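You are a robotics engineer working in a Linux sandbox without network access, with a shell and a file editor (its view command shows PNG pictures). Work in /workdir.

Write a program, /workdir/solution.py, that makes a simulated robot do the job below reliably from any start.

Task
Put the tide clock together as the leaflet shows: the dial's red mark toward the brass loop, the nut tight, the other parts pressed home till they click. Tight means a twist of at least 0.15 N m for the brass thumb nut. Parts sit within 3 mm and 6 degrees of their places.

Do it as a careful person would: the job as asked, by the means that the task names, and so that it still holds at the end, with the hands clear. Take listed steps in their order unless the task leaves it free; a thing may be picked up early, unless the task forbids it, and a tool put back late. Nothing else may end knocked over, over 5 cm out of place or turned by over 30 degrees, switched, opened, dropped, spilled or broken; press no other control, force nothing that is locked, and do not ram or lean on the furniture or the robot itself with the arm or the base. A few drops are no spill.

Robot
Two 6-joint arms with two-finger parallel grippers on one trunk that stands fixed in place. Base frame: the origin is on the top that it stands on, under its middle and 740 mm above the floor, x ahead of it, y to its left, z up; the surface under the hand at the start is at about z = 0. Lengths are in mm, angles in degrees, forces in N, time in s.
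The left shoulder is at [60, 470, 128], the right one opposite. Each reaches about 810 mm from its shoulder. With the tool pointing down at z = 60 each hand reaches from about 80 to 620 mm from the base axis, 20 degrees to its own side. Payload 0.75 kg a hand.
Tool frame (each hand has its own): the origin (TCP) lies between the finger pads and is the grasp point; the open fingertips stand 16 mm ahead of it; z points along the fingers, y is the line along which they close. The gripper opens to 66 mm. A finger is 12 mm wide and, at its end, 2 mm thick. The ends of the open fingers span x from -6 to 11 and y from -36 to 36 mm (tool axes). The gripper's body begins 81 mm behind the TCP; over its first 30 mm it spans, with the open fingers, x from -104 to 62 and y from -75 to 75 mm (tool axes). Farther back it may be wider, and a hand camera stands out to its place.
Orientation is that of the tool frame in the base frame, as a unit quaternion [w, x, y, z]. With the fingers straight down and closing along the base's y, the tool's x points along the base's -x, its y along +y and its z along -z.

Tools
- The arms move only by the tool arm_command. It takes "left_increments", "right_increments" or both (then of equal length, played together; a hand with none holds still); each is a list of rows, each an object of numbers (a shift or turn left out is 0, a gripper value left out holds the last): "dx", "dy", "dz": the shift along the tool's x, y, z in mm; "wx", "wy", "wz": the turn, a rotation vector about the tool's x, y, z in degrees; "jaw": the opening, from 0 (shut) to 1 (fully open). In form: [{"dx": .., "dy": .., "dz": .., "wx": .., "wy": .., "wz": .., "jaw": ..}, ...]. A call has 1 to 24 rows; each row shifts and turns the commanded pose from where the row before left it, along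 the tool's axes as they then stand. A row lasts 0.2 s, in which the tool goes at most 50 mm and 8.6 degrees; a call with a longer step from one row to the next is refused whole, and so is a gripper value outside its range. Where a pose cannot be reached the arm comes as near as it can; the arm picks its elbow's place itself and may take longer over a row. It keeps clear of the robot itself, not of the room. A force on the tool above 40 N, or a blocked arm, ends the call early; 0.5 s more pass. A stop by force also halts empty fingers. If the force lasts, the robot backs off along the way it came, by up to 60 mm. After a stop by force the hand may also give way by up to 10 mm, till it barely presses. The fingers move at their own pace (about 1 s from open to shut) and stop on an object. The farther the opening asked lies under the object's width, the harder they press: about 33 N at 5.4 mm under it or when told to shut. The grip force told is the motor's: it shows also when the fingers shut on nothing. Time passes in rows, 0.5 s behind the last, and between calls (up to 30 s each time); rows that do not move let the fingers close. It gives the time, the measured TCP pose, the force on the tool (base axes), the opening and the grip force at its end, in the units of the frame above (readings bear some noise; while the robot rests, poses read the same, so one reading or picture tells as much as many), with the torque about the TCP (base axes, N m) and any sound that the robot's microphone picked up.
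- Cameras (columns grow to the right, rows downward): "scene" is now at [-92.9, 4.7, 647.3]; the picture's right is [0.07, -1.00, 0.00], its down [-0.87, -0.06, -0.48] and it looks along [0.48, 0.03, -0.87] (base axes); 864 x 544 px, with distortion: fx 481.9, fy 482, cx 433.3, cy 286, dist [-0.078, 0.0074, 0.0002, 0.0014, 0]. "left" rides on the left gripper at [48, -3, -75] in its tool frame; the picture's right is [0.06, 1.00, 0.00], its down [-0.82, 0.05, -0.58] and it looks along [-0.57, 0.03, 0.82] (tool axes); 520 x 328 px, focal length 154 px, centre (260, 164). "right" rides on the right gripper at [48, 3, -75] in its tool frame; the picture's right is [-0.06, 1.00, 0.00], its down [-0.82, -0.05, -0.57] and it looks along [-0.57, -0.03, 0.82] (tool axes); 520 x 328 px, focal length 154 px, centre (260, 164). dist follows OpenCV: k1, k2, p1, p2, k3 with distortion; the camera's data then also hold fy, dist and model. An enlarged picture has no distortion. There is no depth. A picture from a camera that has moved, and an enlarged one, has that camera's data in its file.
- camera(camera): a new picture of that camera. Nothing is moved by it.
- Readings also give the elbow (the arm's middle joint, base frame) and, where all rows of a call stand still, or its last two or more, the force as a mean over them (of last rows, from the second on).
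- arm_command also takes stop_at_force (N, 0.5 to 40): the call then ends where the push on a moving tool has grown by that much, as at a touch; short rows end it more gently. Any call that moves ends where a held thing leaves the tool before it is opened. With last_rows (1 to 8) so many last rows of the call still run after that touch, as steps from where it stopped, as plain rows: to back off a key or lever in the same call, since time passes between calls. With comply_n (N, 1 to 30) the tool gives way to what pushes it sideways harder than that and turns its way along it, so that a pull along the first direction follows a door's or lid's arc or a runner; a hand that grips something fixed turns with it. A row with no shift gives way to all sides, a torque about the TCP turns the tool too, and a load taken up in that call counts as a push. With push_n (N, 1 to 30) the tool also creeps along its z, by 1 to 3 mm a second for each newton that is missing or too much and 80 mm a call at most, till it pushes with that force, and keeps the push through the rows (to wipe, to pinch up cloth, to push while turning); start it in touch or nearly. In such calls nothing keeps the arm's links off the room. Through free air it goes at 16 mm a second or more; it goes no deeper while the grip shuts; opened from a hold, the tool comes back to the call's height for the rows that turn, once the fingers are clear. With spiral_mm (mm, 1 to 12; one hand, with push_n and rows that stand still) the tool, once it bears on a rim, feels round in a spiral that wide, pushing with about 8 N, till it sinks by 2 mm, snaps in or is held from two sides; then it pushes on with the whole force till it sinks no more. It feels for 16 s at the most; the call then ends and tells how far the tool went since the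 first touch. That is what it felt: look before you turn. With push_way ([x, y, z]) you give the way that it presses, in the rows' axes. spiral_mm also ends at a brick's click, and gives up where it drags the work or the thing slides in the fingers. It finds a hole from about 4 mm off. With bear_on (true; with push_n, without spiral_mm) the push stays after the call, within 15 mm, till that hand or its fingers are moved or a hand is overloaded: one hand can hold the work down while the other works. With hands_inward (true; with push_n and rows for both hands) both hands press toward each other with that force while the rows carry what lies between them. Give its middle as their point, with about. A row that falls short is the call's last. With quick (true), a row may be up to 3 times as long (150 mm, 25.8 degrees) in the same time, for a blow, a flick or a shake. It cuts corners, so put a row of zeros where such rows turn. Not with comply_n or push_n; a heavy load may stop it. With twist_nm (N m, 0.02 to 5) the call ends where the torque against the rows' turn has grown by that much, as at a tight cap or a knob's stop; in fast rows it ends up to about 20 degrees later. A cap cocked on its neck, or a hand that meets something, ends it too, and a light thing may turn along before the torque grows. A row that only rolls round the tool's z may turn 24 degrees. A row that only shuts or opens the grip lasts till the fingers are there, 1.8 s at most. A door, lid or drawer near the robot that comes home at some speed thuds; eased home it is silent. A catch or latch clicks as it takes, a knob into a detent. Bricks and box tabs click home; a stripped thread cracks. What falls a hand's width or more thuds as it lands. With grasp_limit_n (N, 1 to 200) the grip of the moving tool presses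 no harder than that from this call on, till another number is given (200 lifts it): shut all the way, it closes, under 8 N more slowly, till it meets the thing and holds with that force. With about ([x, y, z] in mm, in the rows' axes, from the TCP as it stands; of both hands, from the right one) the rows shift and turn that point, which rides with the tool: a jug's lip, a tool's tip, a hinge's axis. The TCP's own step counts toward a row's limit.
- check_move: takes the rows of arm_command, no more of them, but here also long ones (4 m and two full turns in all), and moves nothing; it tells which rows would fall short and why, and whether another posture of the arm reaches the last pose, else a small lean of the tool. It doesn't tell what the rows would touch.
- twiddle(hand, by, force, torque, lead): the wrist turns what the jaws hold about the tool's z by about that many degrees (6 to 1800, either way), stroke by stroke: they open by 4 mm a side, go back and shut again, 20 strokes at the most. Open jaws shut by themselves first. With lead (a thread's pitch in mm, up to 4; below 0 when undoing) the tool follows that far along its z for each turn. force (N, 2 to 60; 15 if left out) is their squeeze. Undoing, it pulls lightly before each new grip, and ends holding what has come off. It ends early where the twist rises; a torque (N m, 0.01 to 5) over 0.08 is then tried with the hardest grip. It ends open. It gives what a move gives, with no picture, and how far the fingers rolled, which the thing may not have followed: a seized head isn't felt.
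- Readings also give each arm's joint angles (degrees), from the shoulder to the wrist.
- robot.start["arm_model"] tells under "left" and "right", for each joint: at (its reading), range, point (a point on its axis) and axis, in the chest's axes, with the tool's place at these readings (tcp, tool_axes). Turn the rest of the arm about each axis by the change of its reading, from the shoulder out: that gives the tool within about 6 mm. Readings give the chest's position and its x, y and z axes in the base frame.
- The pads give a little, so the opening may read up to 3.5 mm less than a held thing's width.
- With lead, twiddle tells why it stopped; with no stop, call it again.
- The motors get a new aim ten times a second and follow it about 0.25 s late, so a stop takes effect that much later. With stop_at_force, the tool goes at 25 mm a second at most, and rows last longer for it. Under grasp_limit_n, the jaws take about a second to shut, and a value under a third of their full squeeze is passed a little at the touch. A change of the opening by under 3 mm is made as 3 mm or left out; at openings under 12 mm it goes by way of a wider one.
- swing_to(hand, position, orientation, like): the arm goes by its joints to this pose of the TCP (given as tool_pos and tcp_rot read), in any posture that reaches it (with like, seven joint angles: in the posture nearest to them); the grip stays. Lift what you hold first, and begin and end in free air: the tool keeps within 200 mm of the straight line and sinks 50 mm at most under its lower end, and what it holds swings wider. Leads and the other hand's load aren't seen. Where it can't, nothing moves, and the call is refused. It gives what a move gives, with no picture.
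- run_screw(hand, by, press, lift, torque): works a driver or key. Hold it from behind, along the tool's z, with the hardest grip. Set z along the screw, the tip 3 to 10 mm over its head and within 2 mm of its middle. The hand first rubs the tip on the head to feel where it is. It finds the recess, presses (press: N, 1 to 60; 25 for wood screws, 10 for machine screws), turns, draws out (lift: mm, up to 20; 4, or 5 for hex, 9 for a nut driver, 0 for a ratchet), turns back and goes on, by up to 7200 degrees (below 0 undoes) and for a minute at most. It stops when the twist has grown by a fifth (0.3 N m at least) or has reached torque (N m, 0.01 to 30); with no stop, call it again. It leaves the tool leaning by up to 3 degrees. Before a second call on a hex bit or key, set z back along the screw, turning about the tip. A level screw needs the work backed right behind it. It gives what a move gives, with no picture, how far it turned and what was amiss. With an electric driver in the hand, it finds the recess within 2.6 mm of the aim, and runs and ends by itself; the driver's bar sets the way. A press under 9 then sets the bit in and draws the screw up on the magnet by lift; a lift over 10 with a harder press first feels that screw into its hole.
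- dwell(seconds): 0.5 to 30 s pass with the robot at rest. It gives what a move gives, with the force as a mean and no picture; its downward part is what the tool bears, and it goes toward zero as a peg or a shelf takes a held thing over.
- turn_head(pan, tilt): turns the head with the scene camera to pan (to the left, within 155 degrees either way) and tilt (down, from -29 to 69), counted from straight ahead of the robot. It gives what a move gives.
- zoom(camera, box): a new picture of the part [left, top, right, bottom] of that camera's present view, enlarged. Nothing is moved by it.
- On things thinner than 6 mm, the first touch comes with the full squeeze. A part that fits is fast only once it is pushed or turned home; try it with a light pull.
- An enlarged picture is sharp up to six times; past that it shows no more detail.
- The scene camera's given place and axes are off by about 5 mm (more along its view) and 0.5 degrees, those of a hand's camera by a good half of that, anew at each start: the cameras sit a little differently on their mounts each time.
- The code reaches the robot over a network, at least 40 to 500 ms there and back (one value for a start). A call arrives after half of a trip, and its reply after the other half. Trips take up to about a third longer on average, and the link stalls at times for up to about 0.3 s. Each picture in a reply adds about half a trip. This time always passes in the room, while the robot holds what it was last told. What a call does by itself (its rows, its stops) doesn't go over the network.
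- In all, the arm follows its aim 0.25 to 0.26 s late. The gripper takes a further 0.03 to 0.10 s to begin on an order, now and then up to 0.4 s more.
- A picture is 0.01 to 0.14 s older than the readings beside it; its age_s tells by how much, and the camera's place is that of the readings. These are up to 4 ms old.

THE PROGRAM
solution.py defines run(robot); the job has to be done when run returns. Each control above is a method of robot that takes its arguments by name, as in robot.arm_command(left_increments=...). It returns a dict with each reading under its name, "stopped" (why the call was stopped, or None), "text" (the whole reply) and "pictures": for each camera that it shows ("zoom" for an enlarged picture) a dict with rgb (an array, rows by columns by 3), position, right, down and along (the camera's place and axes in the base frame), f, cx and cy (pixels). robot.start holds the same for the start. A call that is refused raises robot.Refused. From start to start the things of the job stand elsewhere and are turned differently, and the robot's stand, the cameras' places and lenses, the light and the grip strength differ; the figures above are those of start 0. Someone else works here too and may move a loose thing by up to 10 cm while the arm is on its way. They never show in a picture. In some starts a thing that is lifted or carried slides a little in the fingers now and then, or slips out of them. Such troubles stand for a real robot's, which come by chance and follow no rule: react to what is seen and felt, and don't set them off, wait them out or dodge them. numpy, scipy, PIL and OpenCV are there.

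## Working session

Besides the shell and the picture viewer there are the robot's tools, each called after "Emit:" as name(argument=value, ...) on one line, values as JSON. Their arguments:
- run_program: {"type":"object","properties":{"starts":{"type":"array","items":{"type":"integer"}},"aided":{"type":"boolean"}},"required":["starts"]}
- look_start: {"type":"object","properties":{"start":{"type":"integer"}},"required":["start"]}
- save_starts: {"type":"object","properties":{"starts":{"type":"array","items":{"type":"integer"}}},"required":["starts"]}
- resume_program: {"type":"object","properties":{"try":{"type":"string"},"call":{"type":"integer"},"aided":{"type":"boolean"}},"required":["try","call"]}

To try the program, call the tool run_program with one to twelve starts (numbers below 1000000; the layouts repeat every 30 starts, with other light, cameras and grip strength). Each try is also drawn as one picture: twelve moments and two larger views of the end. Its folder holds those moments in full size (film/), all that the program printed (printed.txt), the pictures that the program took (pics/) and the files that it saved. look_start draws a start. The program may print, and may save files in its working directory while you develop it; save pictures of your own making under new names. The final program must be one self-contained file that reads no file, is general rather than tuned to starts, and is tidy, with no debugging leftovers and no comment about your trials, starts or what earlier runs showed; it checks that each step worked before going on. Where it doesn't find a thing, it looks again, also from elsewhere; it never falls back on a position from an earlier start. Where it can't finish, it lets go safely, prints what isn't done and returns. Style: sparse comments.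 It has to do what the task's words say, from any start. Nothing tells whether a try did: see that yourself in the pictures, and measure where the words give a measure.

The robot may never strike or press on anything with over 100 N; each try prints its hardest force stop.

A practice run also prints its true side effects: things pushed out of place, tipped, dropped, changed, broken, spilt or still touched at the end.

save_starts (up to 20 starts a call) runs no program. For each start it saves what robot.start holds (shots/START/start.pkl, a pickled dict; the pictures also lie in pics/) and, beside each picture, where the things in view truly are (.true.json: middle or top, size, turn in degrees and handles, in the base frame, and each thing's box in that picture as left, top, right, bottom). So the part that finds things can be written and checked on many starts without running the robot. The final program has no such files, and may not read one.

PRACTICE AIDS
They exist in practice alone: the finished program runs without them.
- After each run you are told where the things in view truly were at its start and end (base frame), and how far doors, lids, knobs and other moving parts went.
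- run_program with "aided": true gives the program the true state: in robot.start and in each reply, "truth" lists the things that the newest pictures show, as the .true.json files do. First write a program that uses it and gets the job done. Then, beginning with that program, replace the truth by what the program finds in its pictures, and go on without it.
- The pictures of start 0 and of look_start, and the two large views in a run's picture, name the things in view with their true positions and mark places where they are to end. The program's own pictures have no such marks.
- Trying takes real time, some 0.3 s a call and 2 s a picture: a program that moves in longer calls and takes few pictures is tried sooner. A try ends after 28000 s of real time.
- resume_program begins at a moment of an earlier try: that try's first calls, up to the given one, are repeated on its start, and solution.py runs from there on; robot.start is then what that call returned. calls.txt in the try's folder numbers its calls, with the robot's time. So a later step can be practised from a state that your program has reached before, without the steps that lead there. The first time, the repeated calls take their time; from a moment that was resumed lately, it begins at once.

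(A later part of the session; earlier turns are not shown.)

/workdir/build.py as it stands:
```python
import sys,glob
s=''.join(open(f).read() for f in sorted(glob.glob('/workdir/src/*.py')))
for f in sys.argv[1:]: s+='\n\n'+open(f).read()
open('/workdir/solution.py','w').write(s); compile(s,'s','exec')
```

```bash
cd /workdir; ls; wc -l src/*.py dbg.py e7.py build.py
```

```text
build.py
dbg.py
dev.py
devmore.py
devshapes.py
dim.pkl
dv.py
e1.py
e2.py
e3.py
e4.py
e5.py
e6.py
e7.py
fits0.pkl
fits1.pkl
fits2.pkl
kin.py
lib0.py
mont.py
obs9.pkl
pics
plot.py
runs
shots
solution.py
src
start0
t1.py
t2.py
t3.py
t4.py
t5.py
t6.py
t7.py
t8.py
v
x.py
   69 src/a_geom.py
   97 src/b_shape.py
  124 src/c_parts.py
  152 src/d_view.py
   78 src/e_belief.py
  171 src/f_arm.py
   58 src/g_eye.py
   56 src/h_job.py
   36 dbg.py
   51 e7.py
    4 build.py
  896 total
```

```bash
cd /workdir; cat src/a_geom.py src/b_shape.py src/c_parts.py
```

```text
"""Puts the tide clock together: cell, movement, dial, nut, hand, rim."""
import cv2
import numpy as np
from scipy.spatial.transform import Rotation

X, Y, Z = np.eye(3)


def rot(v):
    return cv2.Rodrigues(np.asarray(v, float))[0]


def rotvec(R):
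    return Rotation.from_matrix(R).as_rotvec()


def frame(p=(0, 0, 0), R=None, yaw=0.0):
    T = np.eye(4)
    T[:3, :3] = rot(Z * np.radians(yaw)) if R is None else R
    T[:3, 3] = p
    return T


def inv(T):
    return frame(-T[:3, :3].T @ T[:3, 3], T[:3, :3].T)


def apply(T, P):
    return np.asarray(P, float) @ T[:3, :3].T + T[:3, 3]


def nudged(T, d):
    """T shifted by d[:3] and turned by d[3:] about its own origin, in base axes."""
    return frame(T[:3, 3] + d[:3], rot(d[3:]) @ T[:3, :3])


def offset(A, B):
    """The nudge that takes B to A."""
    return np.r_[A[:3, 3] - B[:3, 3], rotvec(A[:3, :3] @ B[:3, :3].T)]


def down(p, yaw):
    """The tool at p with its fingers straight down."""
    return frame(p, yaw=yaw) @ np.diag([-1.0, 1, -1, 1])


def raised(T, dz):
    return frame(T[:3, 3] + Z * dz, T[:3, :3])


def yaw_of(T):
    return np.degrees(np.arctan2(T[1, 0] - T[0, 1], T[0, 0] + T[1, 1]))


def tilt_of(T):
    return np.degrees(np.arccos(np.clip(T[2, 2], -1, 1)))


def wrap(angle, period=360.0):
    return (angle + period / 2) % period - period / 2


def unit(v):
    return v / np.maximum(np.linalg.norm(v, axis=-1, keepdims=True), 1e-12)


def spread(xy, z, tilt, yaw):
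    return np.r_[xy, xy, z, np.radians([tilt, tilt, yaw])]


# ---------------------------------------------------------------- edge models

# What the inner side of an edge looks like beside its outer side.
DARK, LIGHT, RED, BLUE, GOLD, WARM, ANY = range(7)


class Shape:
    """Edge samples and upright solids of a part, in the part's own frame."""

    def __init__(self):
        self.rows, self.rods, self.blocks, self.tubes = [], [], [], []
        self.table = None

    def add(self, P, along, out, n1, n2, kind, drawn):
        P = np.atleast_2d(P)
        cols = [np.broadcast_to(v, P.shape) for v in (P, along, out, n1, n2)]
        self.rows.append(np.hstack(cols + [np.tile([kind, drawn], (len(P), 1))]))
        self.table = None

    def line(self, a, b, out, kind, n, faces=None):
        a, b = np.array(a, float), np.array(b, float)
        s = (np.arange(n)[:, None] + 1.0) / (n + 1)
        self.add(a + s * (b - a), unit(b - a), out, *(faces or (Z, Z)), kind, faces is None)

    def polygon(self, corners, z, kind, n):
        """A flat outline, counter-clockwise."""
        for a, b in zip(corners, corners[1:] + corners[:1]):
            self.line((*a, z), (*b, z), unit(np.array([b[1] - a[1], a[0] - b[0], 0.0])), kind, n)

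    def circle(self, r, centre, kind, n, side=1, face=1, drawn=False, axis=Z):
        """A cylinder's rim: side -1 for a bore, face -1 for its lower end."""
        a = (np.arange(n)[:, None] + 0.5) * 2 * np.pi / n
        u = np.roll(axis, 1)
        radial = np.cos(a) * u + np.sin(a) * np.cross(axis, u)
        out = side * radial + (0 if drawn else face * axis)
        self.add(centre + r * radial, np.cross(axis, radial), out, face * axis, side * radial, kind, drawn)

    def rod(self, r, a, b, kind, n):
        self.rods.append((r, np.array(a, float), np.array(b, float), kind, n))

    def block(self, lo, hi, kind=None, n=(3, 3, 1)):
        lo, hi = np.minimum(lo, hi), np.maximum(lo, hi)
        self.blocks.append((lo, hi))
        if kind is None:
            return
        for i in range(3):
            j, k = (i + 1) % 3, (i + 2) % 3
            for sj in (-1, 1):
                for sk in (-1, 1):
                    a = lo.astype(float)
                    a[j], a[k] = (hi if sj > 0 else lo)[j], (hi if sk > 0 else lo)[k]
                    b = a.copy()
                    b[i] = hi[i]
                    faces = sj * np.eye(3)[j], sk * np.eye(3)[k]
                    self.line(a, b, faces[0] + faces[1], kind, n[i], faces)

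    def tube(self, r_in, r_out, z0, z1):
        self.tubes.append((r_in, r_out, z0, z1))

    def hides(self, P, eye, margin=0.0):
        ray = eye - P
        ray[:, 2] = np.maximum(ray[:, 2], 1e-3)
        hidden = np.zeros(len(P), bool)

        def crossing(z0, z1):
            h = np.linspace(z0, z1, 2 + int((z1 - z0) / 1.5))[:, None] - P[:, 2]
            return P[:, :2] + (h / ray[:, 2])[..., None] * ray[:, :2], h > 0.5

        for lo, hi in self.blocks:
            xy, above = crossing(lo[2], hi[2])
            hidden |= (above & ((xy > lo[:2] - margin) & (xy < hi[:2] + margin)).all(-1)).any(0)
        for r_in, r_out, z0, z1 in self.tubes:
            xy, above = crossing(z0, z1)
            r = np.linalg.norm(xy, axis=-1)
            hidden |= (above & (r > r_in - margin - (r_in == 0)) & (r < r_out + margin)).any(0)
        return hidden

    def samples(self, eye):
        """Points, tangents, outward directions, kinds, and which of them show from eye."""
        if self.table is None:
            self.table = np.vstack(self.rows)
        rows = [self.table]
        for r, a, b, kind, n in self.rods:
            axis = unit(b - a)
            to_eye = eye - a - axis * ((eye - a) @ axis)
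            c = min(r / np.linalg.norm(to_eye), 1.0)
            for side in (-1, 1):
                out = c * unit(to_eye) + side * np.sqrt(1 - c * c) * np.cross(axis, unit(to_eye))
                P = a + (np.arange(n)[:, None] + 1.0) / (n + 1) * (b - a) + r * out
                rows.append(np.hstack([P, np.tile(np.r_[axis, out, to_eye, to_eye, kind, 1], (n, 1))]))
        t = np.vstack(rows)
        P, sight = t[:, :3], eye - t[:, :3]
        f1, f2 = (t[:, 9:12] * sight).sum(1) > 0, (t[:, 12:15] * sight).sum(1) > 0
        shows = np.where(t[:, 16] > 0, f1, f1 != f2) & ~self.hides(P, eye, -0.25)
        return P, t[:, 3:6], t[:, 6:9], t[:, 15].astype(int), shows



# ---------------------------------------------------------------- the kit
# Each frame lies under the part's axis. The loop, the red mark and the hand's tip
# lie toward +y, the cell's gold end toward +x.

SIDES = (-1, 1)


def case_shape(bare=True):
    s = Shape()
    s.tube(74.4, 85, 0, 36)
    s.tube(74.4, 79, 36, 41)
    s.circle(85, Z * 36, WARM, 90)
    s.circle(85, Z * 4, WARM, 90, face=-1)
    for r, side, n in ((15.8, 1, 28), (8.9, -1, 16)):
        s.circle(r, np.array([0, 99, 32.8]), GOLD, n, side)
        s.circle(r, np.array([0, 99, 28.2]), GOLD, n, side, -1)
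    if not bare:
        return s
    s.circle(74.4, Z * 41, LIGHT, 90, side=-1, drawn=True)
    s.block((-26, 43, 11.4), (26, 58, 12.6))
    for a in SIDES:
        for b in SIDES:
            s.block((a * 27.7, b * 16.2, 11.4), (a * 30.9, b * 30.9, 17.6), DARK, (1, 5, 1))
            s.block((a * 16.2, b * 27.7, 11.4), (a * 30.9, b * 30.9, 17.6), DARK, (5, 1, 1))
            s.block((a * 15.1, 50.5 + b * 7.5, 11.4), (a * 20.9, 50.5 + b * 10.3, 17.2), DARK, (2, 1, 1))
        s.block((a * 26.3, 43.5, 11.4), (a * 29.3, 57.5, 23))
        s.polygon([(a * 38 + u * 6.1, 47.5 + v * 6.1) for u, v in ((-1, -1), (1, -1), (1, 1), (-1, 1))], 11.4, BLUE, 4)
        for z, face in ((12.6, Z), (11.4, -Z)):
            s.line((-14, 50.5 + a * 7.5, z), (14, 50.5 + a * 7.5, z), a * Y + face, DARK, 8, (face, a * Y))
    return s


def cell_shape():
    s, axis = Shape(), Z * 7
    s.block((-25, -5, 2), (23.6, 5, 12))
    s.rod(6.8, axis - X * 25, axis + X * 8.9, BLUE, 16)
    s.rod(6.8, axis + X * 8.9, axis + X * 23.6, GOLD, 7)
    s.circle(6.8, axis - X * 25, BLUE, 24, face=-1, axis=X)
    s.circle(6.8, axis + X * 23.6, GOLD, 24, axis=X)
    a = np.linspace(0, 2 * np.pi, 24, endpoint=False)[:, None]
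    radial = np.cos(a) * Y + np.sin(a) * Z
    s.add(axis + X * 8.9 + 6.8 * radial, np.cross(X, radial), X, radial, radial, BLUE, True)
    return s


def movement_shape():
    s = Shape()
    s.block((-26.75, -26.75, 0.2), (26.75, 26.75, 16.9), DARK, (16, 16, 4))
    s.tube(0, 3.9, 17, 37.3)
    s.tube(0, 2, 37.3, 46)
    s.rod(3.9, Z * 17, Z * 37.3, GOLD, 8)
    s.circle(3.9, Z * 17, GOLD, 14, face=-1)
    s.circle(3.9, Z * 37.3, GOLD, 14)
    s.rod(2, Z * 39, Z * 45.6, ANY, 3)
    return s


def dial_shape():
    s = Shape()
    s.tube(0, 73, 0, 3.2)
    s.tube(0, 11.8, 3.2, 12)
    s.circle(70.8, Z * 3.2, DARK, 72, drawn=True)
    s.circle(69.7, Z * 3.2, DARK, 72, side=-1, drawn=True)
    s.polygon([(-11.65, 45.1), (11.65, 45.1), (0, 69.7)], 3.2, RED, 10)
    s.circle(11.8, Z * 12, GOLD, 32)
    s.circle(11.8, Z * 3.2, GOLD, 32, face=-1)
    s.rod(11.8, Z * 3.2, Z * 12, GOLD, 2)
    s.circle(4.35, Z * 12, ANY, 16, side=-1, drawn=True)
    return s


def nut_shape():
    s = Shape()
    s.tube(0, 13.5, 0, 7.5)
    s.circle(13.5, Z * 7.5, ANY, 72)
    s.circle(13.5, Z * 0, ANY, 72, face=-1)
    s.rod(13.5, Z * 0, Z * 8, ANY, 2)
    s.circle(4.3, Z * 8, ANY, 28, side=-1, drawn=True)
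    return s


def hand_shape():
    s = Shape()
    s.tube(0, 7.4, 0, 11.4)
    s.circle(7.4, Z * 11.4, RED, 28)
    s.circle(7.4, Z * 0, RED, 28, face=-1)
    s.rod(7.4, Z * 0, Z * 11.4, RED, 3)
    for a in SIDES:
        s.line((a * 4.1, 8, 1.3), (a * 1.4, 58.2, 1.3), a * X, RED, 22)
        s.line((a * 3.5, -8, 1.3), (a * 5.2, -20, 1.3), a * X, RED, 6)
    s.line((-5.2, -20, 1.3), (5.2, -20, 1.3), -Y, RED, 6)
    s.line((-0.6, 58.2, 1.3), (0.6, 58.2, 1.3), Y, RED, 2)
    return s


def rim_shape():
    s = Shape()
    s.tube(76, 84, 7, 15)
    s.circle(86, Z * 16, BLUE, 90)
    s.circle(85.85, Z * 0, BLUE, 90, face=-1)
    s.circle(75.9, Z * 18, BLUE, 90, side=-1)
    s.circle(73.9, Z * 5.8, BLUE, 90, side=-1, face=-1)
    return s


def finger_shape(opening):
    """The outline of both fingers as the hand's camera sees it, in the tool frame."""
    s = Shape()
    for a in SIDES:
        tip, inner, back, top, heel = ((x, a * (opening / 2 + y), z) for x, y, z in (
            (8.28, 2.1, 15.84), (8.28, 0, 15.84), (-1.57, 0, 15.74), (14.44, 15.7, -15), (-12, 2.7, -15)))
        for p, q, out, n in ((tip, top, X + Z, 14), (tip, inner, X + Z, 2),
                             (inner, back, Z - a * Y, 10), (back, heel, -X - a * Y, 14)):
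            s.line(p, q, out, DARK, n, (-Z, Z))
    return s


def finger_hulls(opening):
    lower = [(9.5, -0.7, 16.5), (9.5, 3, 16.5), (-3, -0.7, 16.5), (15.5, 17, -14), (-14, 2, -15),
             (-26, 5, -50), (20, 32, -40), (-26, 32, -50)]
    upper = [(23, 2, -25), (23, 32, -25), (23, 2, -62), (23, 32, -62), (-20, 4, -50), (-20, 32, -50)]
    return [(np.array(P) + Y * opening / 2) * (1, a, 1) for a in SIDES for P in (lower, upper)]
```

```bash
cd /workdir; cat src/d_view.py src/e_belief.py
```

```text
# ---------------------------------------------------------------- pictures

CHANNELS = np.array([[-1 / 3, -1 / 3, -1 / 3], [1 / 3, 1 / 3, 1 / 3], [1, -0.5, -0.5],
                     [-1, 0, 1], [0.3, 0.7, -1], [1, 0, -1]], np.float32)


def camera_pose(pic):
    R = np.array([pic["right"], pic["down"], pic["along"]], float).T
    return frame(pic["position"], Rotation.from_matrix(R).as_matrix())


class View:
    """A picture, with the best known pose of its camera and what stands in the way."""

    def __init__(self, pic, T=None):
        self.rgb = np.asarray(pic["rgb"], np.float32)
        self.h, self.w = self.rgb.shape[:2]
        self.f = np.array([pic["f"], pic.get("fy", pic["f"])])
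        self.centre = np.array([pic["cx"], pic["cy"]]) - 0.5
        self.dist = pic.get("dist")
        self.T = camera_pose(pic) if T is None else T
        self.mask = np.zeros((self.h, self.w), np.uint8)
        self.smooth = cv2.GaussianBlur(self.rgb, (0, 0), 0.7)

    def project(self, P):
        C = apply(inv(self.T), P)
        xy = C[..., :2] / np.maximum(C[..., 2:], 1e-3)
        if self.dist is not None:
            k1, k2, p1, p2 = self.dist[:4]
            x, y = np.clip(xy[..., 0], -2, 2), np.clip(xy[..., 1], -2, 2)
            r2 = x * x + y * y
            g = 1 + k1 * r2 + k2 * r2 * r2
            xy = np.stack([x * g + 2 * p1 * x * y + p2 * (r2 + 2 * x * x),
                           y * g + 2 * p2 * x * y + p1 * (r2 + 2 * y * y)], -1)
        return xy * self.f + self.centre

    def scale(self, p):
        """Pixels per mm at p."""
        return self.f[0] / max(apply(inv(self.T), p)[2], 20.0)

    def free(self, uv, border=3):
        u, v = np.round(uv).astype(int).T
        inside = (u >= border) & (u < self.w - border) & (v >= border) & (v < self.h - border)
        return inside & (self.mask[v.clip(0, self.h - 1), u.clip(0, self.w - 1)] == 0)

    def blank(self, P):
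        """Leaves out the convex hull of the points P."""
        uv = self.project(P).clip(-20000, 20000)
        cv2.fillConvexPoly(self.mask, cv2.convexHull(np.round(uv).astype(np.int32)), 1)

    def outline(self, shape, T, others=()):
        """The visible samples of a shape at T: base points, pixels, outward normals, kinds."""
        eye = self.T[:3, 3]
        P, along, out, kind, shows = shape.samples(apply(inv(T), eye))
        P, along, out = apply(T, P), along @ T[:3, :3].T, out @ T[:3, :3].T
        for other, To in others:
            shows &= ~other.hides(apply(inv(To), P), apply(inv(To), eye), 1.0)
        uv = self.project(P)
        normal = unit(self.project(P + 0.1 * along) - uv)[:, ::-1] * [1, -1]
        normal *= np.where(((self.project(P + 0.1 * out) - uv) * normal).sum(1) < 0, -1, 1)[:, None]
        keep = np.flatnonzero(shows & self.free(uv))
        return P[keep], uv[keep], normal[keep], kind[keep], keep

    def edges(self, uv, normal, kind, radius):
        """For each sample, the distance along its normal to the best edge, and that edge's worth."""
        s = np.arange(-np.ceil(radius) - 3, np.ceil(radius) + 3.1, 0.5)
        line = uv[:, None] + s[None, :, None] * normal[:, None]
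        tangent = (normal[:, ::-1] * [1, -1])[:, None]
        rgb = sum(cv2.remap(self.smooth, (line + k * tangent).astype(np.float32), None,
                            cv2.INTER_LINEAR, borderMode=cv2.BORDER_REPLICATE) for k in (-1.5, 0, 1.5)) / 3
        lg = np.log(rgb + 14)
        step = lg[:, :-6] - lg[:, 6:]
        signed = np.einsum("nsc,nc->ns", step, CHANNELS[np.minimum(kind, WARM)])
        strength = np.where((kind == ANY)[:, None], 0.7 * np.linalg.norm(step, axis=2), signed)
        slope = np.linalg.norm(rgb[:, 2:-4] - rgb[:, 4:-2], axis=2)
        s = s[3:-3]
        mid = slope[:, 1:-1]
        peak = (mid >= slope[:, :-2]) & (mid > slope[:, 2:])
        worth = np.tanh(np.maximum(strength[:, 1:-1] - 0.04, 0) / 0.3) * peak
        i = np.argmax(worth * np.exp(-0.7 * (s[1:-1] / radius) ** 2), axis=1)
        n = np.arange(len(uv))
        a, b, c = slope[n, i], slope[n, i + 1], slope[n, i + 2]
        fine = np.clip(0.5 * (a - c) / np.minimum(a - 2 * b + c, -1e-6), -0.5, 0.5)
        return s[i + 1] + 0.5 * fine, worth[n, i]

    def jacobian(self, P, normal, origin):
        """Pixels along the normals for a nudge of the points P about origin."""
        uv = self.project(P)
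        g = np.stack([((self.project(P + 0.05 * e) - uv) * normal).sum(1) / 0.05 for e in np.eye(3)], 1)
        return np.hstack([g, np.cross(P - origin, g)])


class Fit:
    """What pictures say about a pose: rows @ (nudge of T) = values, each with unit noise."""

    def __init__(self, T, rows=np.zeros((0, 6)), values=np.zeros(0), support=0.0, count=0):
        self.T, self.rows, self.values, self.support, self.count = T, rows, values, support, count


def search(view, shape, T, reach, yaws=(0.0,), others=()):
    """Slides the outline over the picture; gives the best level shift and turn of T, and its score."""
    px = view.scale(T[:3, 3])
    k = min(1.0, 0.9 / px, 45 / (reach * px))
    small = cv2.resize(view.rgb, None, fx=k, fy=k, interpolation=cv2.INTER_AREA)
    lg = np.log(cv2.GaussianBlur(small, (0, 0), 0.9) + 14)
    n = int(np.ceil(reach * px * k))
    gx, gy = (np.pad(cv2.Sobel(lg, cv2.CV_32F, *d) * 0.4, ((n, n + 1), (n, n + 1), (0, 0))) for d in ((1, 0), (0, 1)))
    best = (-1.0, T)
    for yaw in yaws:
        Ty = nudged(T, np.r_[0, 0, 0, 0, 0, np.radians(yaw)])
        _, uv, normal, kind, _ = view.outline(shape, Ty, others)
        if len(uv) < 8:
            continue
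        pick = np.unique(np.linspace(0, len(uv) - 1, 160).astype(int))
        total = np.zeros((2 * n + 1, 2 * n + 1), np.float32)
        for (u, v), (nu, nv), kd in zip(np.round((uv[pick] + 0.5) * k - 0.5).astype(int),
                                        normal[pick].astype(np.float32), kind[pick]):
            box = np.s_[v:v + 2 * n + 1, u:u + 2 * n + 1]
            g = -nu * gx[box] - nv * gy[box]
            total += np.tanh((0.5 * np.sqrt((g * g).sum(2)) if kd == ANY else g @ CHANNELS[kd]) / 0.3)
        v, u = np.unravel_index(np.argmax(total), total.shape)
        if total[v, u] / len(pick) > best[0]:
            middle = apply(Ty, np.zeros(3))
            aim = view.project(middle) + (np.array([u, v]) - n) / k
            for _ in range(3):
                here = view.project(middle)
                J = np.stack([view.project(middle + e) - here for e in (X, Y)], 1)
                middle[:2] += np.linalg.solve(J, aim - here)
            best = (total[v, u] / len(pick), frame(middle, Ty[:3, :3]))
    return best[1], best[0]


def fit(view, shape, T, prior, cov, others=(), radii=(3.0, 1.8, 1.0, 0.6)):
    """Draws a shape onto the edges in the view, starting at T; cov says how well prior is known."""
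    stiff = np.linalg.inv(cov + np.diag(spread(0.01, 0.01, 0.01, 0.01) ** 2))
    for radius in radii:
        P, uv, normal, kind, _ = view.outline(shape, T, others)
        if len(P) < 8:
            return Fit(T)
        px = view.scale(T[:3, 3])
        r, noise = max(radius * px, 2.0), np.hypot(0.35, 0.07 * px)
        d, worth = view.edges(uv, normal, kind, r)
        J, d = view.jacobian(P, normal, T[:3, 3]) / noise, d / noise
        step = np.zeros(6)
        for width in (0.6, 0.45, 0.3, 0.3):
            w = min(0.5, 40 / len(d)) * worth / (1 + ((d - J @ step) / max(width * r / noise, 1.5)) ** 2) ** 2
            step = np.linalg.solve(J.T @ (w[:, None] * J) + stiff, J.T @ (w * d) + stiff @ offset(prior, T))
        T = nudged(T, step)
    left = d - J @ step
    Q, rows = np.linalg.qr(np.sqrt(w)[:, None] * J)
    return Fit(T, rows, Q.T @ (np.sqrt(w) * left), np.mean((np.abs(left) < 3) & (worth > 0.15)), len(d))


# ---------------------------------------------------------------- what is where

def about(p, origin):
    """Turns a nudge about p into the same nudge about origin."""
    M = np.eye(6)
    M[:3, 3:] = np.cross(np.eye(3), origin - p).T
    return M


class Belief:
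    """One Kalman filter for the arms' errors, the cameras' places and the parts' poses."""

    def __init__(self):
        self.P, self.members = np.zeros((0, 0)), []

    def enrol(self, member, n):
        self.members.append(member)
        self.P = np.pad(self.P, (0, n))
        return slice(len(self.P) - n, len(self.P))

    def loosen(self, slot, sigma, keep=1.0):
        self.P[slot] *= keep
        self.P[:, slot] *= keep
        self.P[slot, slot] += np.diag(np.square(sigma))

    def between(self, body, camera):
        origin = body.T[:3, 3]
        return body.jacobian(origin) - camera.jacobian(origin)

    def doubt(self, body, camera):
        H = self.between(body, camera)
        return H @ self.P @ H.T

    def weigh(self, body, camera, found):
        A = found.rows
        H, y = A @ self.between(body, camera), found.values + A @ offset(found.T, body.T)
        S = H @ self.P @ H.T + np.eye(len(A)) + (A * spread(0.1, 0.2, 0.08, 0.08) ** 2) @ A.T
        return H, y, np.linalg.inv(S)

    def surprise(self, body, camera, found):
        _, y, W = self.weigh(body, camera, found)
        return y @ W @ y

    def learn(self, body, camera, found):
        H, y, W = self.weigh(body, camera, found)
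        gain = self.P @ H.T @ W
        self.P -= gain @ H @ self.P
        self.P = (self.P + self.P.T) / 2
        change = gain @ y
        for member in self.members:
            member.correct(change[member.slot])


class Body:
    """A part or a camera. It rides on its parent, if it has one."""

    def __init__(self, belief, T, sigma, parent=None):
        self.belief, self.slot = belief, belief.enrol(self, 6)
        self.put(T, sigma, parent)

    def put(self, local, sigma, parent=None):
        self.local, self.parent = local, parent
        self.belief.loosen(self.slot, sigma, keep=0.0)

    def correct(self, d):
        self.local = nudged(self.local, d)

    @property
    def T(self):
        return self.parent.T @ self.local if self.parent else self.local

    def jacobian(self, origin):
        J = self.parent.jacobian(origin) if self.parent else np.zeros((6, len(self.belief.P)))
        R = self.parent.T[:3, :3] if self.parent else np.eye(3)
        J[:, self.slot] = about(self.T[:3, 3], origin) @ np.kron(np.eye(2), R)
        return J
```

```bash
cd /workdir; cat src/f_arm.py src/g_eye.py src/h_job.py; cat dbg.py e7.py build.py
```

```text
# ---------------------------------------------------------------- arms

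class Chain:
    """The kinematics of one arm."""
    JOINTS = [0, 1, 3, 4, 5, 6]

    def __init__(self, start, side):
        model, chest = start["arm_model"][side], np.array(start["chest position"])
        self.at, self.range = (np.radians(np.array(model[k], float)[self.JOINTS]) for k in ("at", "range"))
        self.points = np.array(model["point"])[self.JOINTS] + chest
        self.axes = unit(np.array(model["axis"], float)[self.JOINTS])
        self.tool = frame(model["tcp"] + chest, Rotation.from_matrix(np.transpose(model["tool_axes"])).as_matrix())

    def forward(self, q):
        """The tool's pose and its nudge for a turn of each joint."""
        T, axes, points = np.eye(4), [], []
        for axis, point, angle in zip(self.axes, self.points, q - self.at):
            axes.append(T[:3, :3] @ axis)
            points.append(apply(T, point))
            R = rot(axis * angle)
            T = T @ frame(point - R @ point, R)
        T = T @ self.tool
        return T, np.hstack([np.cross(axes, T[:3, 3] - points), axes]).T

    def margin(self, q):
        return min((q - self.range[:, 0]).min(), (self.range[:, 1] - q).min())

    def inverse(self, goal, q):
        """The joint angles for goal that lie nearest to q, or None."""
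        for _ in range(40):
            T, J = self.forward(q)
            step = np.linalg.lstsq(J, offset(goal, T), rcond=None)[0]
            q = q + step * min(1.0, 0.3 / max(np.abs(step).max(), 1e-9))
            if np.abs(step).max() < 1e-6:
                return q
        return None


class Blocked(Exception):
    """A move that was meant to be free did not get through."""


class Arm:
    """Knows where the tool truly is, and moves it with allowance for the joints' friction."""
    PLAY = np.radians([0.27, 0.6, 0.45, 0.15, 0.15, 0.3])
    STRAY = spread(0.35, 0.3, 0.12, 0.1)
    SPAN = 596.0
    JAW = 66.0

    def __init__(self, robot, belief, side):
        self.robot, self.belief, self.side = robot, belief, side
        self.chain = Chain(robot.start, side)
        self.shoulder = frame(self.chain.points[1])
        # Errors of the joints' zeros, of the shoulder's pose, and what strays with the posture.
        self.errors, self.slot = np.zeros(18), belief.enrol(self, 18)
        belief.loosen(self.slot, np.r_[np.radians([0.8, 0.6, 0.6, 2.5, 2, 2.5]), spread(5, 2, 0.3, 0.01), self.STRAY])
        self.q = self.chain.at
        self.read(robot.start)
        self.aim, self.lag = self.q, np.zeros(6)

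    def correct(self, d):
        self.errors += d

    def stand(self):
        return nudged(self.shoulder, self.errors[6:12]) @ inv(self.shoulder)

    def jacobian(self, origin):
        J, T = np.zeros((6, len(self.belief.P))), self.T
        Jq = self.chain.forward(self.q + self.errors[:6])[1]
        tool = about(T[:3, 3], origin)
        J[:, self.slot] = np.hstack([tool @ Jq, about(self.shoulder[:3, 3], origin), tool])
        return J

    @property
    def T(self):
        return nudged(self.stand() @ self.chain.forward(self.q + self.errors[:6])[0], self.errors[12:])

    def joints(self, goal):
        """The readings at which the tool is truly at goal, or None if it can't get there."""
        goal = inv(self.stand()) @ nudged(goal, -self.errors[12:])
        wrist = apply(goal, (0, 0, -200)) - self.shoulder[:3, 3]
        if np.linalg.norm(wrist) > self.SPAN:
            return None
        q = np.array([self.chain.axes[0, 2] * np.arctan2(wrist[1], wrist[0]), 0.3, 1.3, 0, np.pi - 1.6, 0])
        T, J = self.chain.forward(q)
        q[5] = offset(goal, T)[3:] @ J[3:, 5]
        q = self.chain.inverse(goal, q)
        if q is None:
            return None
        q = wrap(q - self.errors[:6], 2 * np.pi)
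        return q if self.chain.margin(q) > np.radians(2) else None

    def read(self, reply):
        w, x, y, z = reply[self.side + "_tcp_rot"]
        self.told = frame(reply[self.side + "_tool_pos"], Rotation.from_quat([x, y, z, w]).as_matrix())
        self.opening = reply[self.side + "_grip_width"]
        self.force = np.array(reply[self.side + "_force"])
        self.follow(self.told, np.radians(reply[self.side + "_joint angles"])[Chain.JOINTS])

    def follow(self, told, guess):
        q = self.chain.inverse(told, guess)
        q = guess if q is None else q
        keep = np.exp(-np.linalg.norm(q - self.q) / 0.6)
        self.errors[12:] *= keep
        self.belief.loosen(slice(self.slot.stop - 6, self.slot.stop), self.STRAY * np.sqrt(1 - keep ** 2), keep)
        self.q = q

    def send(self, rows, **options):
        """Plays rows; a call that may leave the command elsewhere starts its tracking afresh."""
        before = self.q
        for i in range(0, len(rows), 24):
            reply = self.robot.arm_command(**{self.side + "_increments": rows[i:i + 24]}, **options)
            self.read(reply)
            if reply["stopped"]:
                break
        if reply["stopped"] or "push_n" in options:
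            self.aim, self.lag = self.q, np.zeros(6)
        way = np.where(np.abs(self.q - before) > np.radians(0.2), np.sign(self.q - before), 0)
        slack = np.where(way, way * self.PLAY, np.clip(self.aim + self.lag - self.q, -self.PLAY, self.PLAY))
        self.lag = self.q + slack - self.aim
        return reply

    def rows(self, q, pace):
        """Rows that first take up the slack in the joints, then go straight to the readings q."""
        wish = q - self.q
        way = np.clip(wish / np.radians(0.06), -1, 1)
        start = self.aim + way * np.maximum(0.7 * self.PLAY - np.sign(way) * (self.aim + self.lag - self.q), 0)
        A, B = self.chain.forward(start)[0], self.chain.forward(start + wish)[0]
        path = [self.chain.forward(self.aim)[0], A]
        turn = np.degrees(np.abs(wish[1:].sum() - wish[3] - wish[5]) + np.abs(wish[[0, 3, 5]]).sum())
        for s in np.linspace(0, 1, 1 + int(np.ceil(max(np.linalg.norm(B[:3, 3] - A[:3, 3]) / pace, turn / 8, 1))))[1:]:
            path.append(frame((1 - s) * A[:3, 3] + s * B[:3, 3], self.chain.forward(start + s * wish)[0][:3, :3]))
        self.aim = start + wish
        steps = [inv(a) @ b for a, b in zip(path, path[1:])]
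        return [row(*T[:3, 3], *np.degrees(rotvec(T[:3, :3]))) for T in steps]

    def glide(self, q, pace=35.0):
        if self.send(self.rows(q, pace) + [row()])["stopped"]:
            raise Blocked(f"the {self.side} arm was stopped on its way")

    def go(self, goal, pace=35.0):
        q = self.joints(goal)
        if q is None:
            raise Blocked(f"the {self.side} arm can't reach its goal")
        self.glide(q, pace)

    def jaws(self, opening):
        return self.send([dict(jaw=float(np.clip(opening / self.JAW, 0, 1)))])

    def settle(self, goal, within=0.5, tip=np.eye(4)):
        """Brings tip, a pose that rides on the tool, to goal; the last bit is left to the wrist."""
        scale = spread(within, 4 * within, 2.5 * within, 1.5 * within)
        for _ in range(10):
            here = self.T @ tip
            miss = offset(goal, here)
            if np.abs(miss / scale).max() < 1 and np.hypot(*miss[:2]) < within:
                return True
            J = (about(self.T[:3, 3], here[:3, 3]) @ self.chain.forward(self.q)[1])[:, 3:] / scale[:, None]
            weight = np.array([3, 3, 1, 1, 1, 2])
            turn = np.linalg.lstsq(J * weight[:, None], miss / scale * weight, rcond=None)[0]
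            if np.abs(miss / scale - J @ turn).max() < 0.8:
                self.glide(self.q + np.r_[0, 0, 0, turn])
            else:
                self.go(goal @ inv(tip), 15.0)
        return False


def row(dx=0.0, dy=0.0, dz=0.0, wx=0.0, wy=0.0, wz=0.0):
    return dict(dx=float(dx), dy=float(dy), dz=float(dz), wx=float(wx), wy=float(wy), wz=float(wz))


# ---------------------------------------------------------------- looking

class Part(Body):
    """width: across the grip; depth: how far over its foot the fingertips stay; seat: its place in the case."""

    def __init__(self, belief, name, shape, radius, height, width=0.0, depth=0.0, seat=(0, 0, 0), period=360):
        super().__init__(belief, frame(), spread(1, 1, 1, 1))
        self.name, self.shape, self.radius, self.height = name, shape, radius, height
        self.width, self.depth, self.seat, self.period = width, depth, frame(seat), period
        self.known = False

    def lay(self, T, xy, yaw):
        """Takes the part to lie on the table at about T."""
        self.put(frame((*T[:2, 3], 0), yaw=yaw_of(T)), spread(xy, 0.15, 0.05, yaw if self.period else 0.01))
        self.known = True

    def hull(self):
        a = np.linspace(0, 2 * np.pi, 16, endpoint=False)
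        return apply(self.T, [(self.radius * np.cos(t), self.radius * np.sin(t), z) for t in a for z in (0, self.height)])


class Eye(Body):
    """A camera, on the head or on an arm."""

    def __init__(self, robot, belief, name, arm=None):
        self.robot, self.name, self.arm = robot, name, arm
        self.whole = View(robot.start["pictures"][name])
        if arm:
            super().__init__(belief, inv(arm.told) @ self.whole.T, spread(2.5, 3.5, 0.3, 0.3), arm)
        else:
            super().__init__(belief, self.whole.T, spread(5, 6, 0.6, 0.6))

    def zoom(self, P, margin):
        """An enlarged picture of the points P, or None if they are out of sight."""
        self.whole.T = self.T
        P = P[apply(inv(self.T), P)[:, 2] > 25]
        if not len(P):
            return None
        uv, size = self.whole.project(P), np.array([self.whole.w, self.whole.h])
        pad = margin * self.whole.scale(P.mean(0))
        lo, hi = np.maximum(uv.min(0) - pad, 0), np.minimum(uv.max(0) + pad, size)
        if (hi - lo).min() < 4:
            return None
        half = size / 2 * np.clip(((hi - lo) / size).max(), 1 / 6, 1)
        middle = np.clip((lo + hi) / 2, half, size - half)
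        box = [float(v) for v in (*(middle - half), *(middle + half))]
        return View(self.robot.zoom(camera=self.name, box=box)["pictures"]["zoom"], self.T)

    def find_fingers(self):
        """Learns from the open fingers where the camera truly sits on the hand."""
        arm, shape = self.arm, finger_shape(self.arm.opening)
        view = self.zoom(apply(arm.T, [(0, -36, 16), (0, 36, 16), (14, 0, -15), (-12, 0, -15)]), 10)
        found = fit(view, shape, arm.T, arm.T, self.belief.doubt(arm, self), radii=(6, 4, 3, 2, 1.4, 1, 0.6))
        if found.support > 0.6:
            self.belief.learn(arm, self, found)
        return found.support > 0.6


# ---------------------------------------------------------------- the job

TIP = 15.8


class Job:
    def __init__(self, robot):
        self.robot, self.belief = robot, Belief()
        self.left, self.right = (Arm(robot, self.belief, side) for side in ("left", "right"))
        for arm in (self.left, self.right):
            arm.eye = Eye(robot, self.belief, arm.side, arm)
        self.scene = Eye(robot, self.belief, "scene")
        self.case = Part(self.belief, "case", case_shape(), 115, 41)
        self.cell = Part(self.belief, "cell", cell_shape(), 27, 14, 13.6, 2.5, (0, 50.5, 12.6))
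        self.movement = Part(self.belief, "movement", movement_shape(), 38, 47, 53.5, 5, (0, 0, 11.4), 90)
        self.dial = Part(self.belief, "dial", dial_shape(), 73, 12, 23.7, 5, (0, 0, 28.4))
        self.nut = Part(self.belief, "nut", nut_shape(), 14, 8, 27, 1.5, (0, 0, 40.4), 0)
        self.hand = Part(self.belief, "hand", hand_shape(), 59, 12, 14.9, 2.5, (0, 0, 49))
        self.rim = Part(self.belief, "rim", rim_shape(), 86, 18, 12, 6.5, (0, 0, 35.5), 0)
        self.parts = [self.case, self.cell, self.movement, self.dial, self.nut, self.hand, self.rim]

    def picture(self, eye, parts, margin=6.0):
        view = eye.zoom(np.vstack([p.hull() for p in parts]), margin)
        if view:
            for arm in (self.left, self.right):
                held = [p.width for p in self.parts if p.parent is arm]
                if eye.arm in (None, arm):
                    for hull in finger_hulls(max([arm.opening] + held)):
                        view.blank(apply(arm.T, hull))
        return view

    def measure(self, eye, view, part, reach=0.0):
        """Fits a part in a view, up to reach from where it is expected."""
        view.T = eye.T
        cov = self.belief.doubt(part, eye)
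        others = [(p.shape, p.T) for p in self.parts if p is not part and p.known]
        doubt = 3 * np.sqrt(cov[0, 0] + cov[1, 1])
        T = part.T
        if max(reach, doubt) > 2.5:
            turn = np.degrees(np.sqrt(cov[5, 5]))
            T = search(view, part.shape, T, max(reach, doubt), np.arange(-2, 3) * turn if part.period and turn > 1 else [0], others)[0]
        return fit(view, part.shape, T, part.T, cov, others, (3, 2, 1.4, 1, 0.6))

    def look(self, eye, *parts):
        view = self.picture(eye, parts, 6 + 2 * np.sqrt(np.trace(self.belief.doubt(parts[0], eye)[:3, :3])))
        seen = []
        for part in parts:
            found = self.measure(eye, view, part) if view else Fit(part.T)
            good = found.support > 0.5 and self.belief.surprise(part, eye, found) < 40
            self.note(eye, view, part, found, good)
            if good:
                self.belief.learn(part, eye, found)
            seen.append(good)
        return all(seen)
import pickle
np.set_printoptions(precision=2,suppress=True,linewidth=200)
NAMES=dict(case='tide clock case',dial='tide dial',cell='clock cell',movement='clock movement',nut='brass thumb nut',hand='red clock hand',rim='blue clock rim')
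def true_pose(things,name):
    t=[t for t in things if t['name']==NAMES[name]]
    if not t: return None
    t=t[0]; T=frame((t['centre'][0],t['centre'][1],t['foot_top_z'][0]),yaw=t['yaw'])
    return T@frame((0,{'case':-15,'hand':-19}.get(name,0),0))
def six(d): return '[%s | %s]'%(' '.join('%.1f'%v for v in d[:3]),' '.join('%.1f'%v for v in np.degrees(d[3:])))
COUNT=[0]
def _note(self,eye,view,part,found,good):
    COUNT[0]+=1
    print('  look',COUNT[0],eye.name,part.name,'sup %.2f n %d chi %.0f'%(found.support,found.count,self.belief.surprise(part,eye,found) if found.count else 0),six(offset(found.T,part.T)),'' if good else 'BAD')
    if view is None: return
    im=view.rgb.astype(np.uint8).copy(); im[view.mask>0]=im[view.mask>0]*.8+[0,40,40]
    P,uv,n,k,_=view.outline(part.shape,found.T,[(p.shape,p.T) for p in self.parts if p is not part and p.known])
    if len(P):
        d,w=view.edges(uv,n,k,max(2,0.6*view.scale(found.T[:3,3])))
        for p,dd,ww in zip(uv,d,w): cv2.circle(im,(int(round(p[0]*16)),int(round(p[1]*16))),18,(0,255,0) if ww>.15 and abs(dd)<1.5 else (255,0,255),-1,cv2.LINE_AA,4)
    cv2.putText(im,'%d %s %.2f'%(COUNT[0],part.name,found.support),(4,16),0,.55,(255,255,0) if good else (255,0,0),2)
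    cv2.imwrite('L%03d.jpg'%COUNT[0],im[...,::-1])
Job.note=_note
KNOWN=('time_s','left_','right_','chest','head pan','left joints','right joints')
def extra(r): return ' / '.join(l for l in r['text'].split('\n') if l and not l.startswith(KNOWN))
class Spy:
    def __init__(s,r): s.r=r; s.start=r.start; s.Refused=r.Refused; s.truth=r.start.get('truth'); s.n=0
    def __getattr__(s,k):
        def f(**kw):
            o=getattr(s.r,k)(**kw); s.n+=1
            if k in('zoom','camera'): s.truth=o.get('truth')
            elif extra(o) and k!='check_move': print('  >>',s.n,k,extra(o)[:300])
            return o
        return f
def tell(robot,*names):
    for t in robot.truth or []:
        if t['name'] in [NAMES[n] for n in names]: print('  TRUE',t['name'],t['centre'],'yaw',t['yaw'],'tilt',t['tilt'],t['foot_top_z'])
def begin(robot):
    robot=Spy(robot); J=Job(robot); L,R=J.left,J.right
    for p in J.parts: p.lay(true_pose(robot.start['truth'],p.name),3,3)
    for a in (L,R): print('fingers',a.eye.find_fingers(),a.eye.local[:3,3])
    R.go(down((200,-300,280),0)); L.go(down((260,360,280),0))
    for p in (J.case,J.dial,J.rim): J.look(J.scene,p)
    c=J.case.T[:3,3]
    for yaw,d in ((0,(-20,30,130)),(-120,(-30,20,110)),(80,(-10,10,105))):
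        L.go(down(c+d,yaw)); J.look(L.eye,J.case)
    print(np.degrees(L.errors[:6]))
    return robot,J,L,R
def state(L,part,goal,tag): print(tag,'miss',six(offset(part.T,goal)),'F',L.force,'w',L.opening)
def pick(J,L,part,G):
    L.go(raised(L.T,max(0,105-L.T[2,3]))); g=part.T@G; L.go(raised(g,105-g[2,3])); L.go(raised(g,55))
    J.look(L.eye,part); L.jaws(min(66,part.width+20)); L.go(raised(part.T@G,18)); J.look(L.eye,part)
    L.go(raised(part.T@G,5),10); ok=L.settle(part.T@G,0.7); print('at grip',ok,six(offset(L.T,part.T@G)),L.force)
    r=L.jaws(0); print('grip',L.opening,r[L.side+'_grasp_force'],six(offset(L.T,part.T@G)))
    g=inv(L.T)@part.T; g[1,3]=inv(G)[1,3]; part.put(g,spread(1,1,2,2),L)
    L.go(raised(L.T,25),10); J.look(L.eye,part); print('in hand',six(offset(part.local,inv(G))))
    L.go(raised(L.T,100-L.T[2,3]))
def over(J,L,part,goal,hs):
    for h in hs:
        L.go(raised(goal(),h)@inv(part.local),20); J.look(L.eye,J.case); J.look(L.eye,part)
def run(robot):
    robot,J,L,R=begin(robot)
    part=J.cell
    G=frame(Z*7)@frame(R=rot(X*np.radians(8)))@down((0,0,TIP+part.depth-7),0)@frame(-X*2.5)
    pick(J,L,part,G); tell(robot,'cell')
    goal=lambda:J.case.T@part.seat
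    over(J,L,part,goal,(55,22))
    print(L.settle(raised(goal(),14),.5,part.local)); state(L,part,goal(),'hover')
    for h in (11,8,5,2,-1,-4,-7,-10,-13):
        L.send([row(dz=1.5)]*2); state(L,part,goal(),'h%d'%h)
    J.look(L.eye,part); tell(robot,'cell')
    L.send([row()]*8,push_n=20); state(L,part,goal(),'push'); L.send([row()]); state(L,part,goal(),'after')
    J.look(L.eye,part); tell(robot,'cell')
    L.jaws(part.width+5); state(L,part,goal(),'open'); part.put(inv(J.case.T)@part.T,spread(1,1,2,2),J.case)
    L.go(raised(L.T,15),5);L.go(raised(L.T,50),20); L.jaws(66); J.look(L.eye,J.case,part); tell(robot,'cell'); print('seat',six(offset(part.local,part.seat)))
    part=J.movement
    G=down((0,0,TIP+part.depth),-90)@frame(-X*2.5)
    pick(J,L,part,G); tell(robot,'movement')
    goal=lambda:J.case.T@part.seat@frame(yaw=90)
    over(J,L,part,goal,(55,22))
    print(L.settle(raised(goal(),10),.5,part.local)); state(L,part,goal(),'hover')
    for h in (7,4,1,-2,-5,-8,-11):
        L.send([row(dz=1.5)]*2); state(L,part,goal(),'h%d'%h)
    J.look(L.eye,part); tell(robot,'movement')
    L.send([row()]*8,push_n=20,spiral_mm=2); state(L,part,goal(),'push'); L.send([row()]); state(L,part,goal(),'after')
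    J.look(L.eye,part); tell(robot,'movement')
    L.jaws(66); state(L,part,goal(),'open'); part.put(inv(J.case.T)@part.T,spread(1,1,2,2),J.case)
    L.go(raised(L.T,15),5);L.go(raised(L.T,50),20); J.look(L.eye,J.case,part); tell(robot,'movement'); print('seat',six(offset(part.local,part.seat)))
import sys,glob
s=''.join(open(f).read() for f in sorted(glob.glob('/workdir/src/*.py')))
for f in sys.argv[1:]: s+='\n\n'+open(f).read()
open('/workdir/solution.py','w').write(s); compile(s,'s','exec')
```

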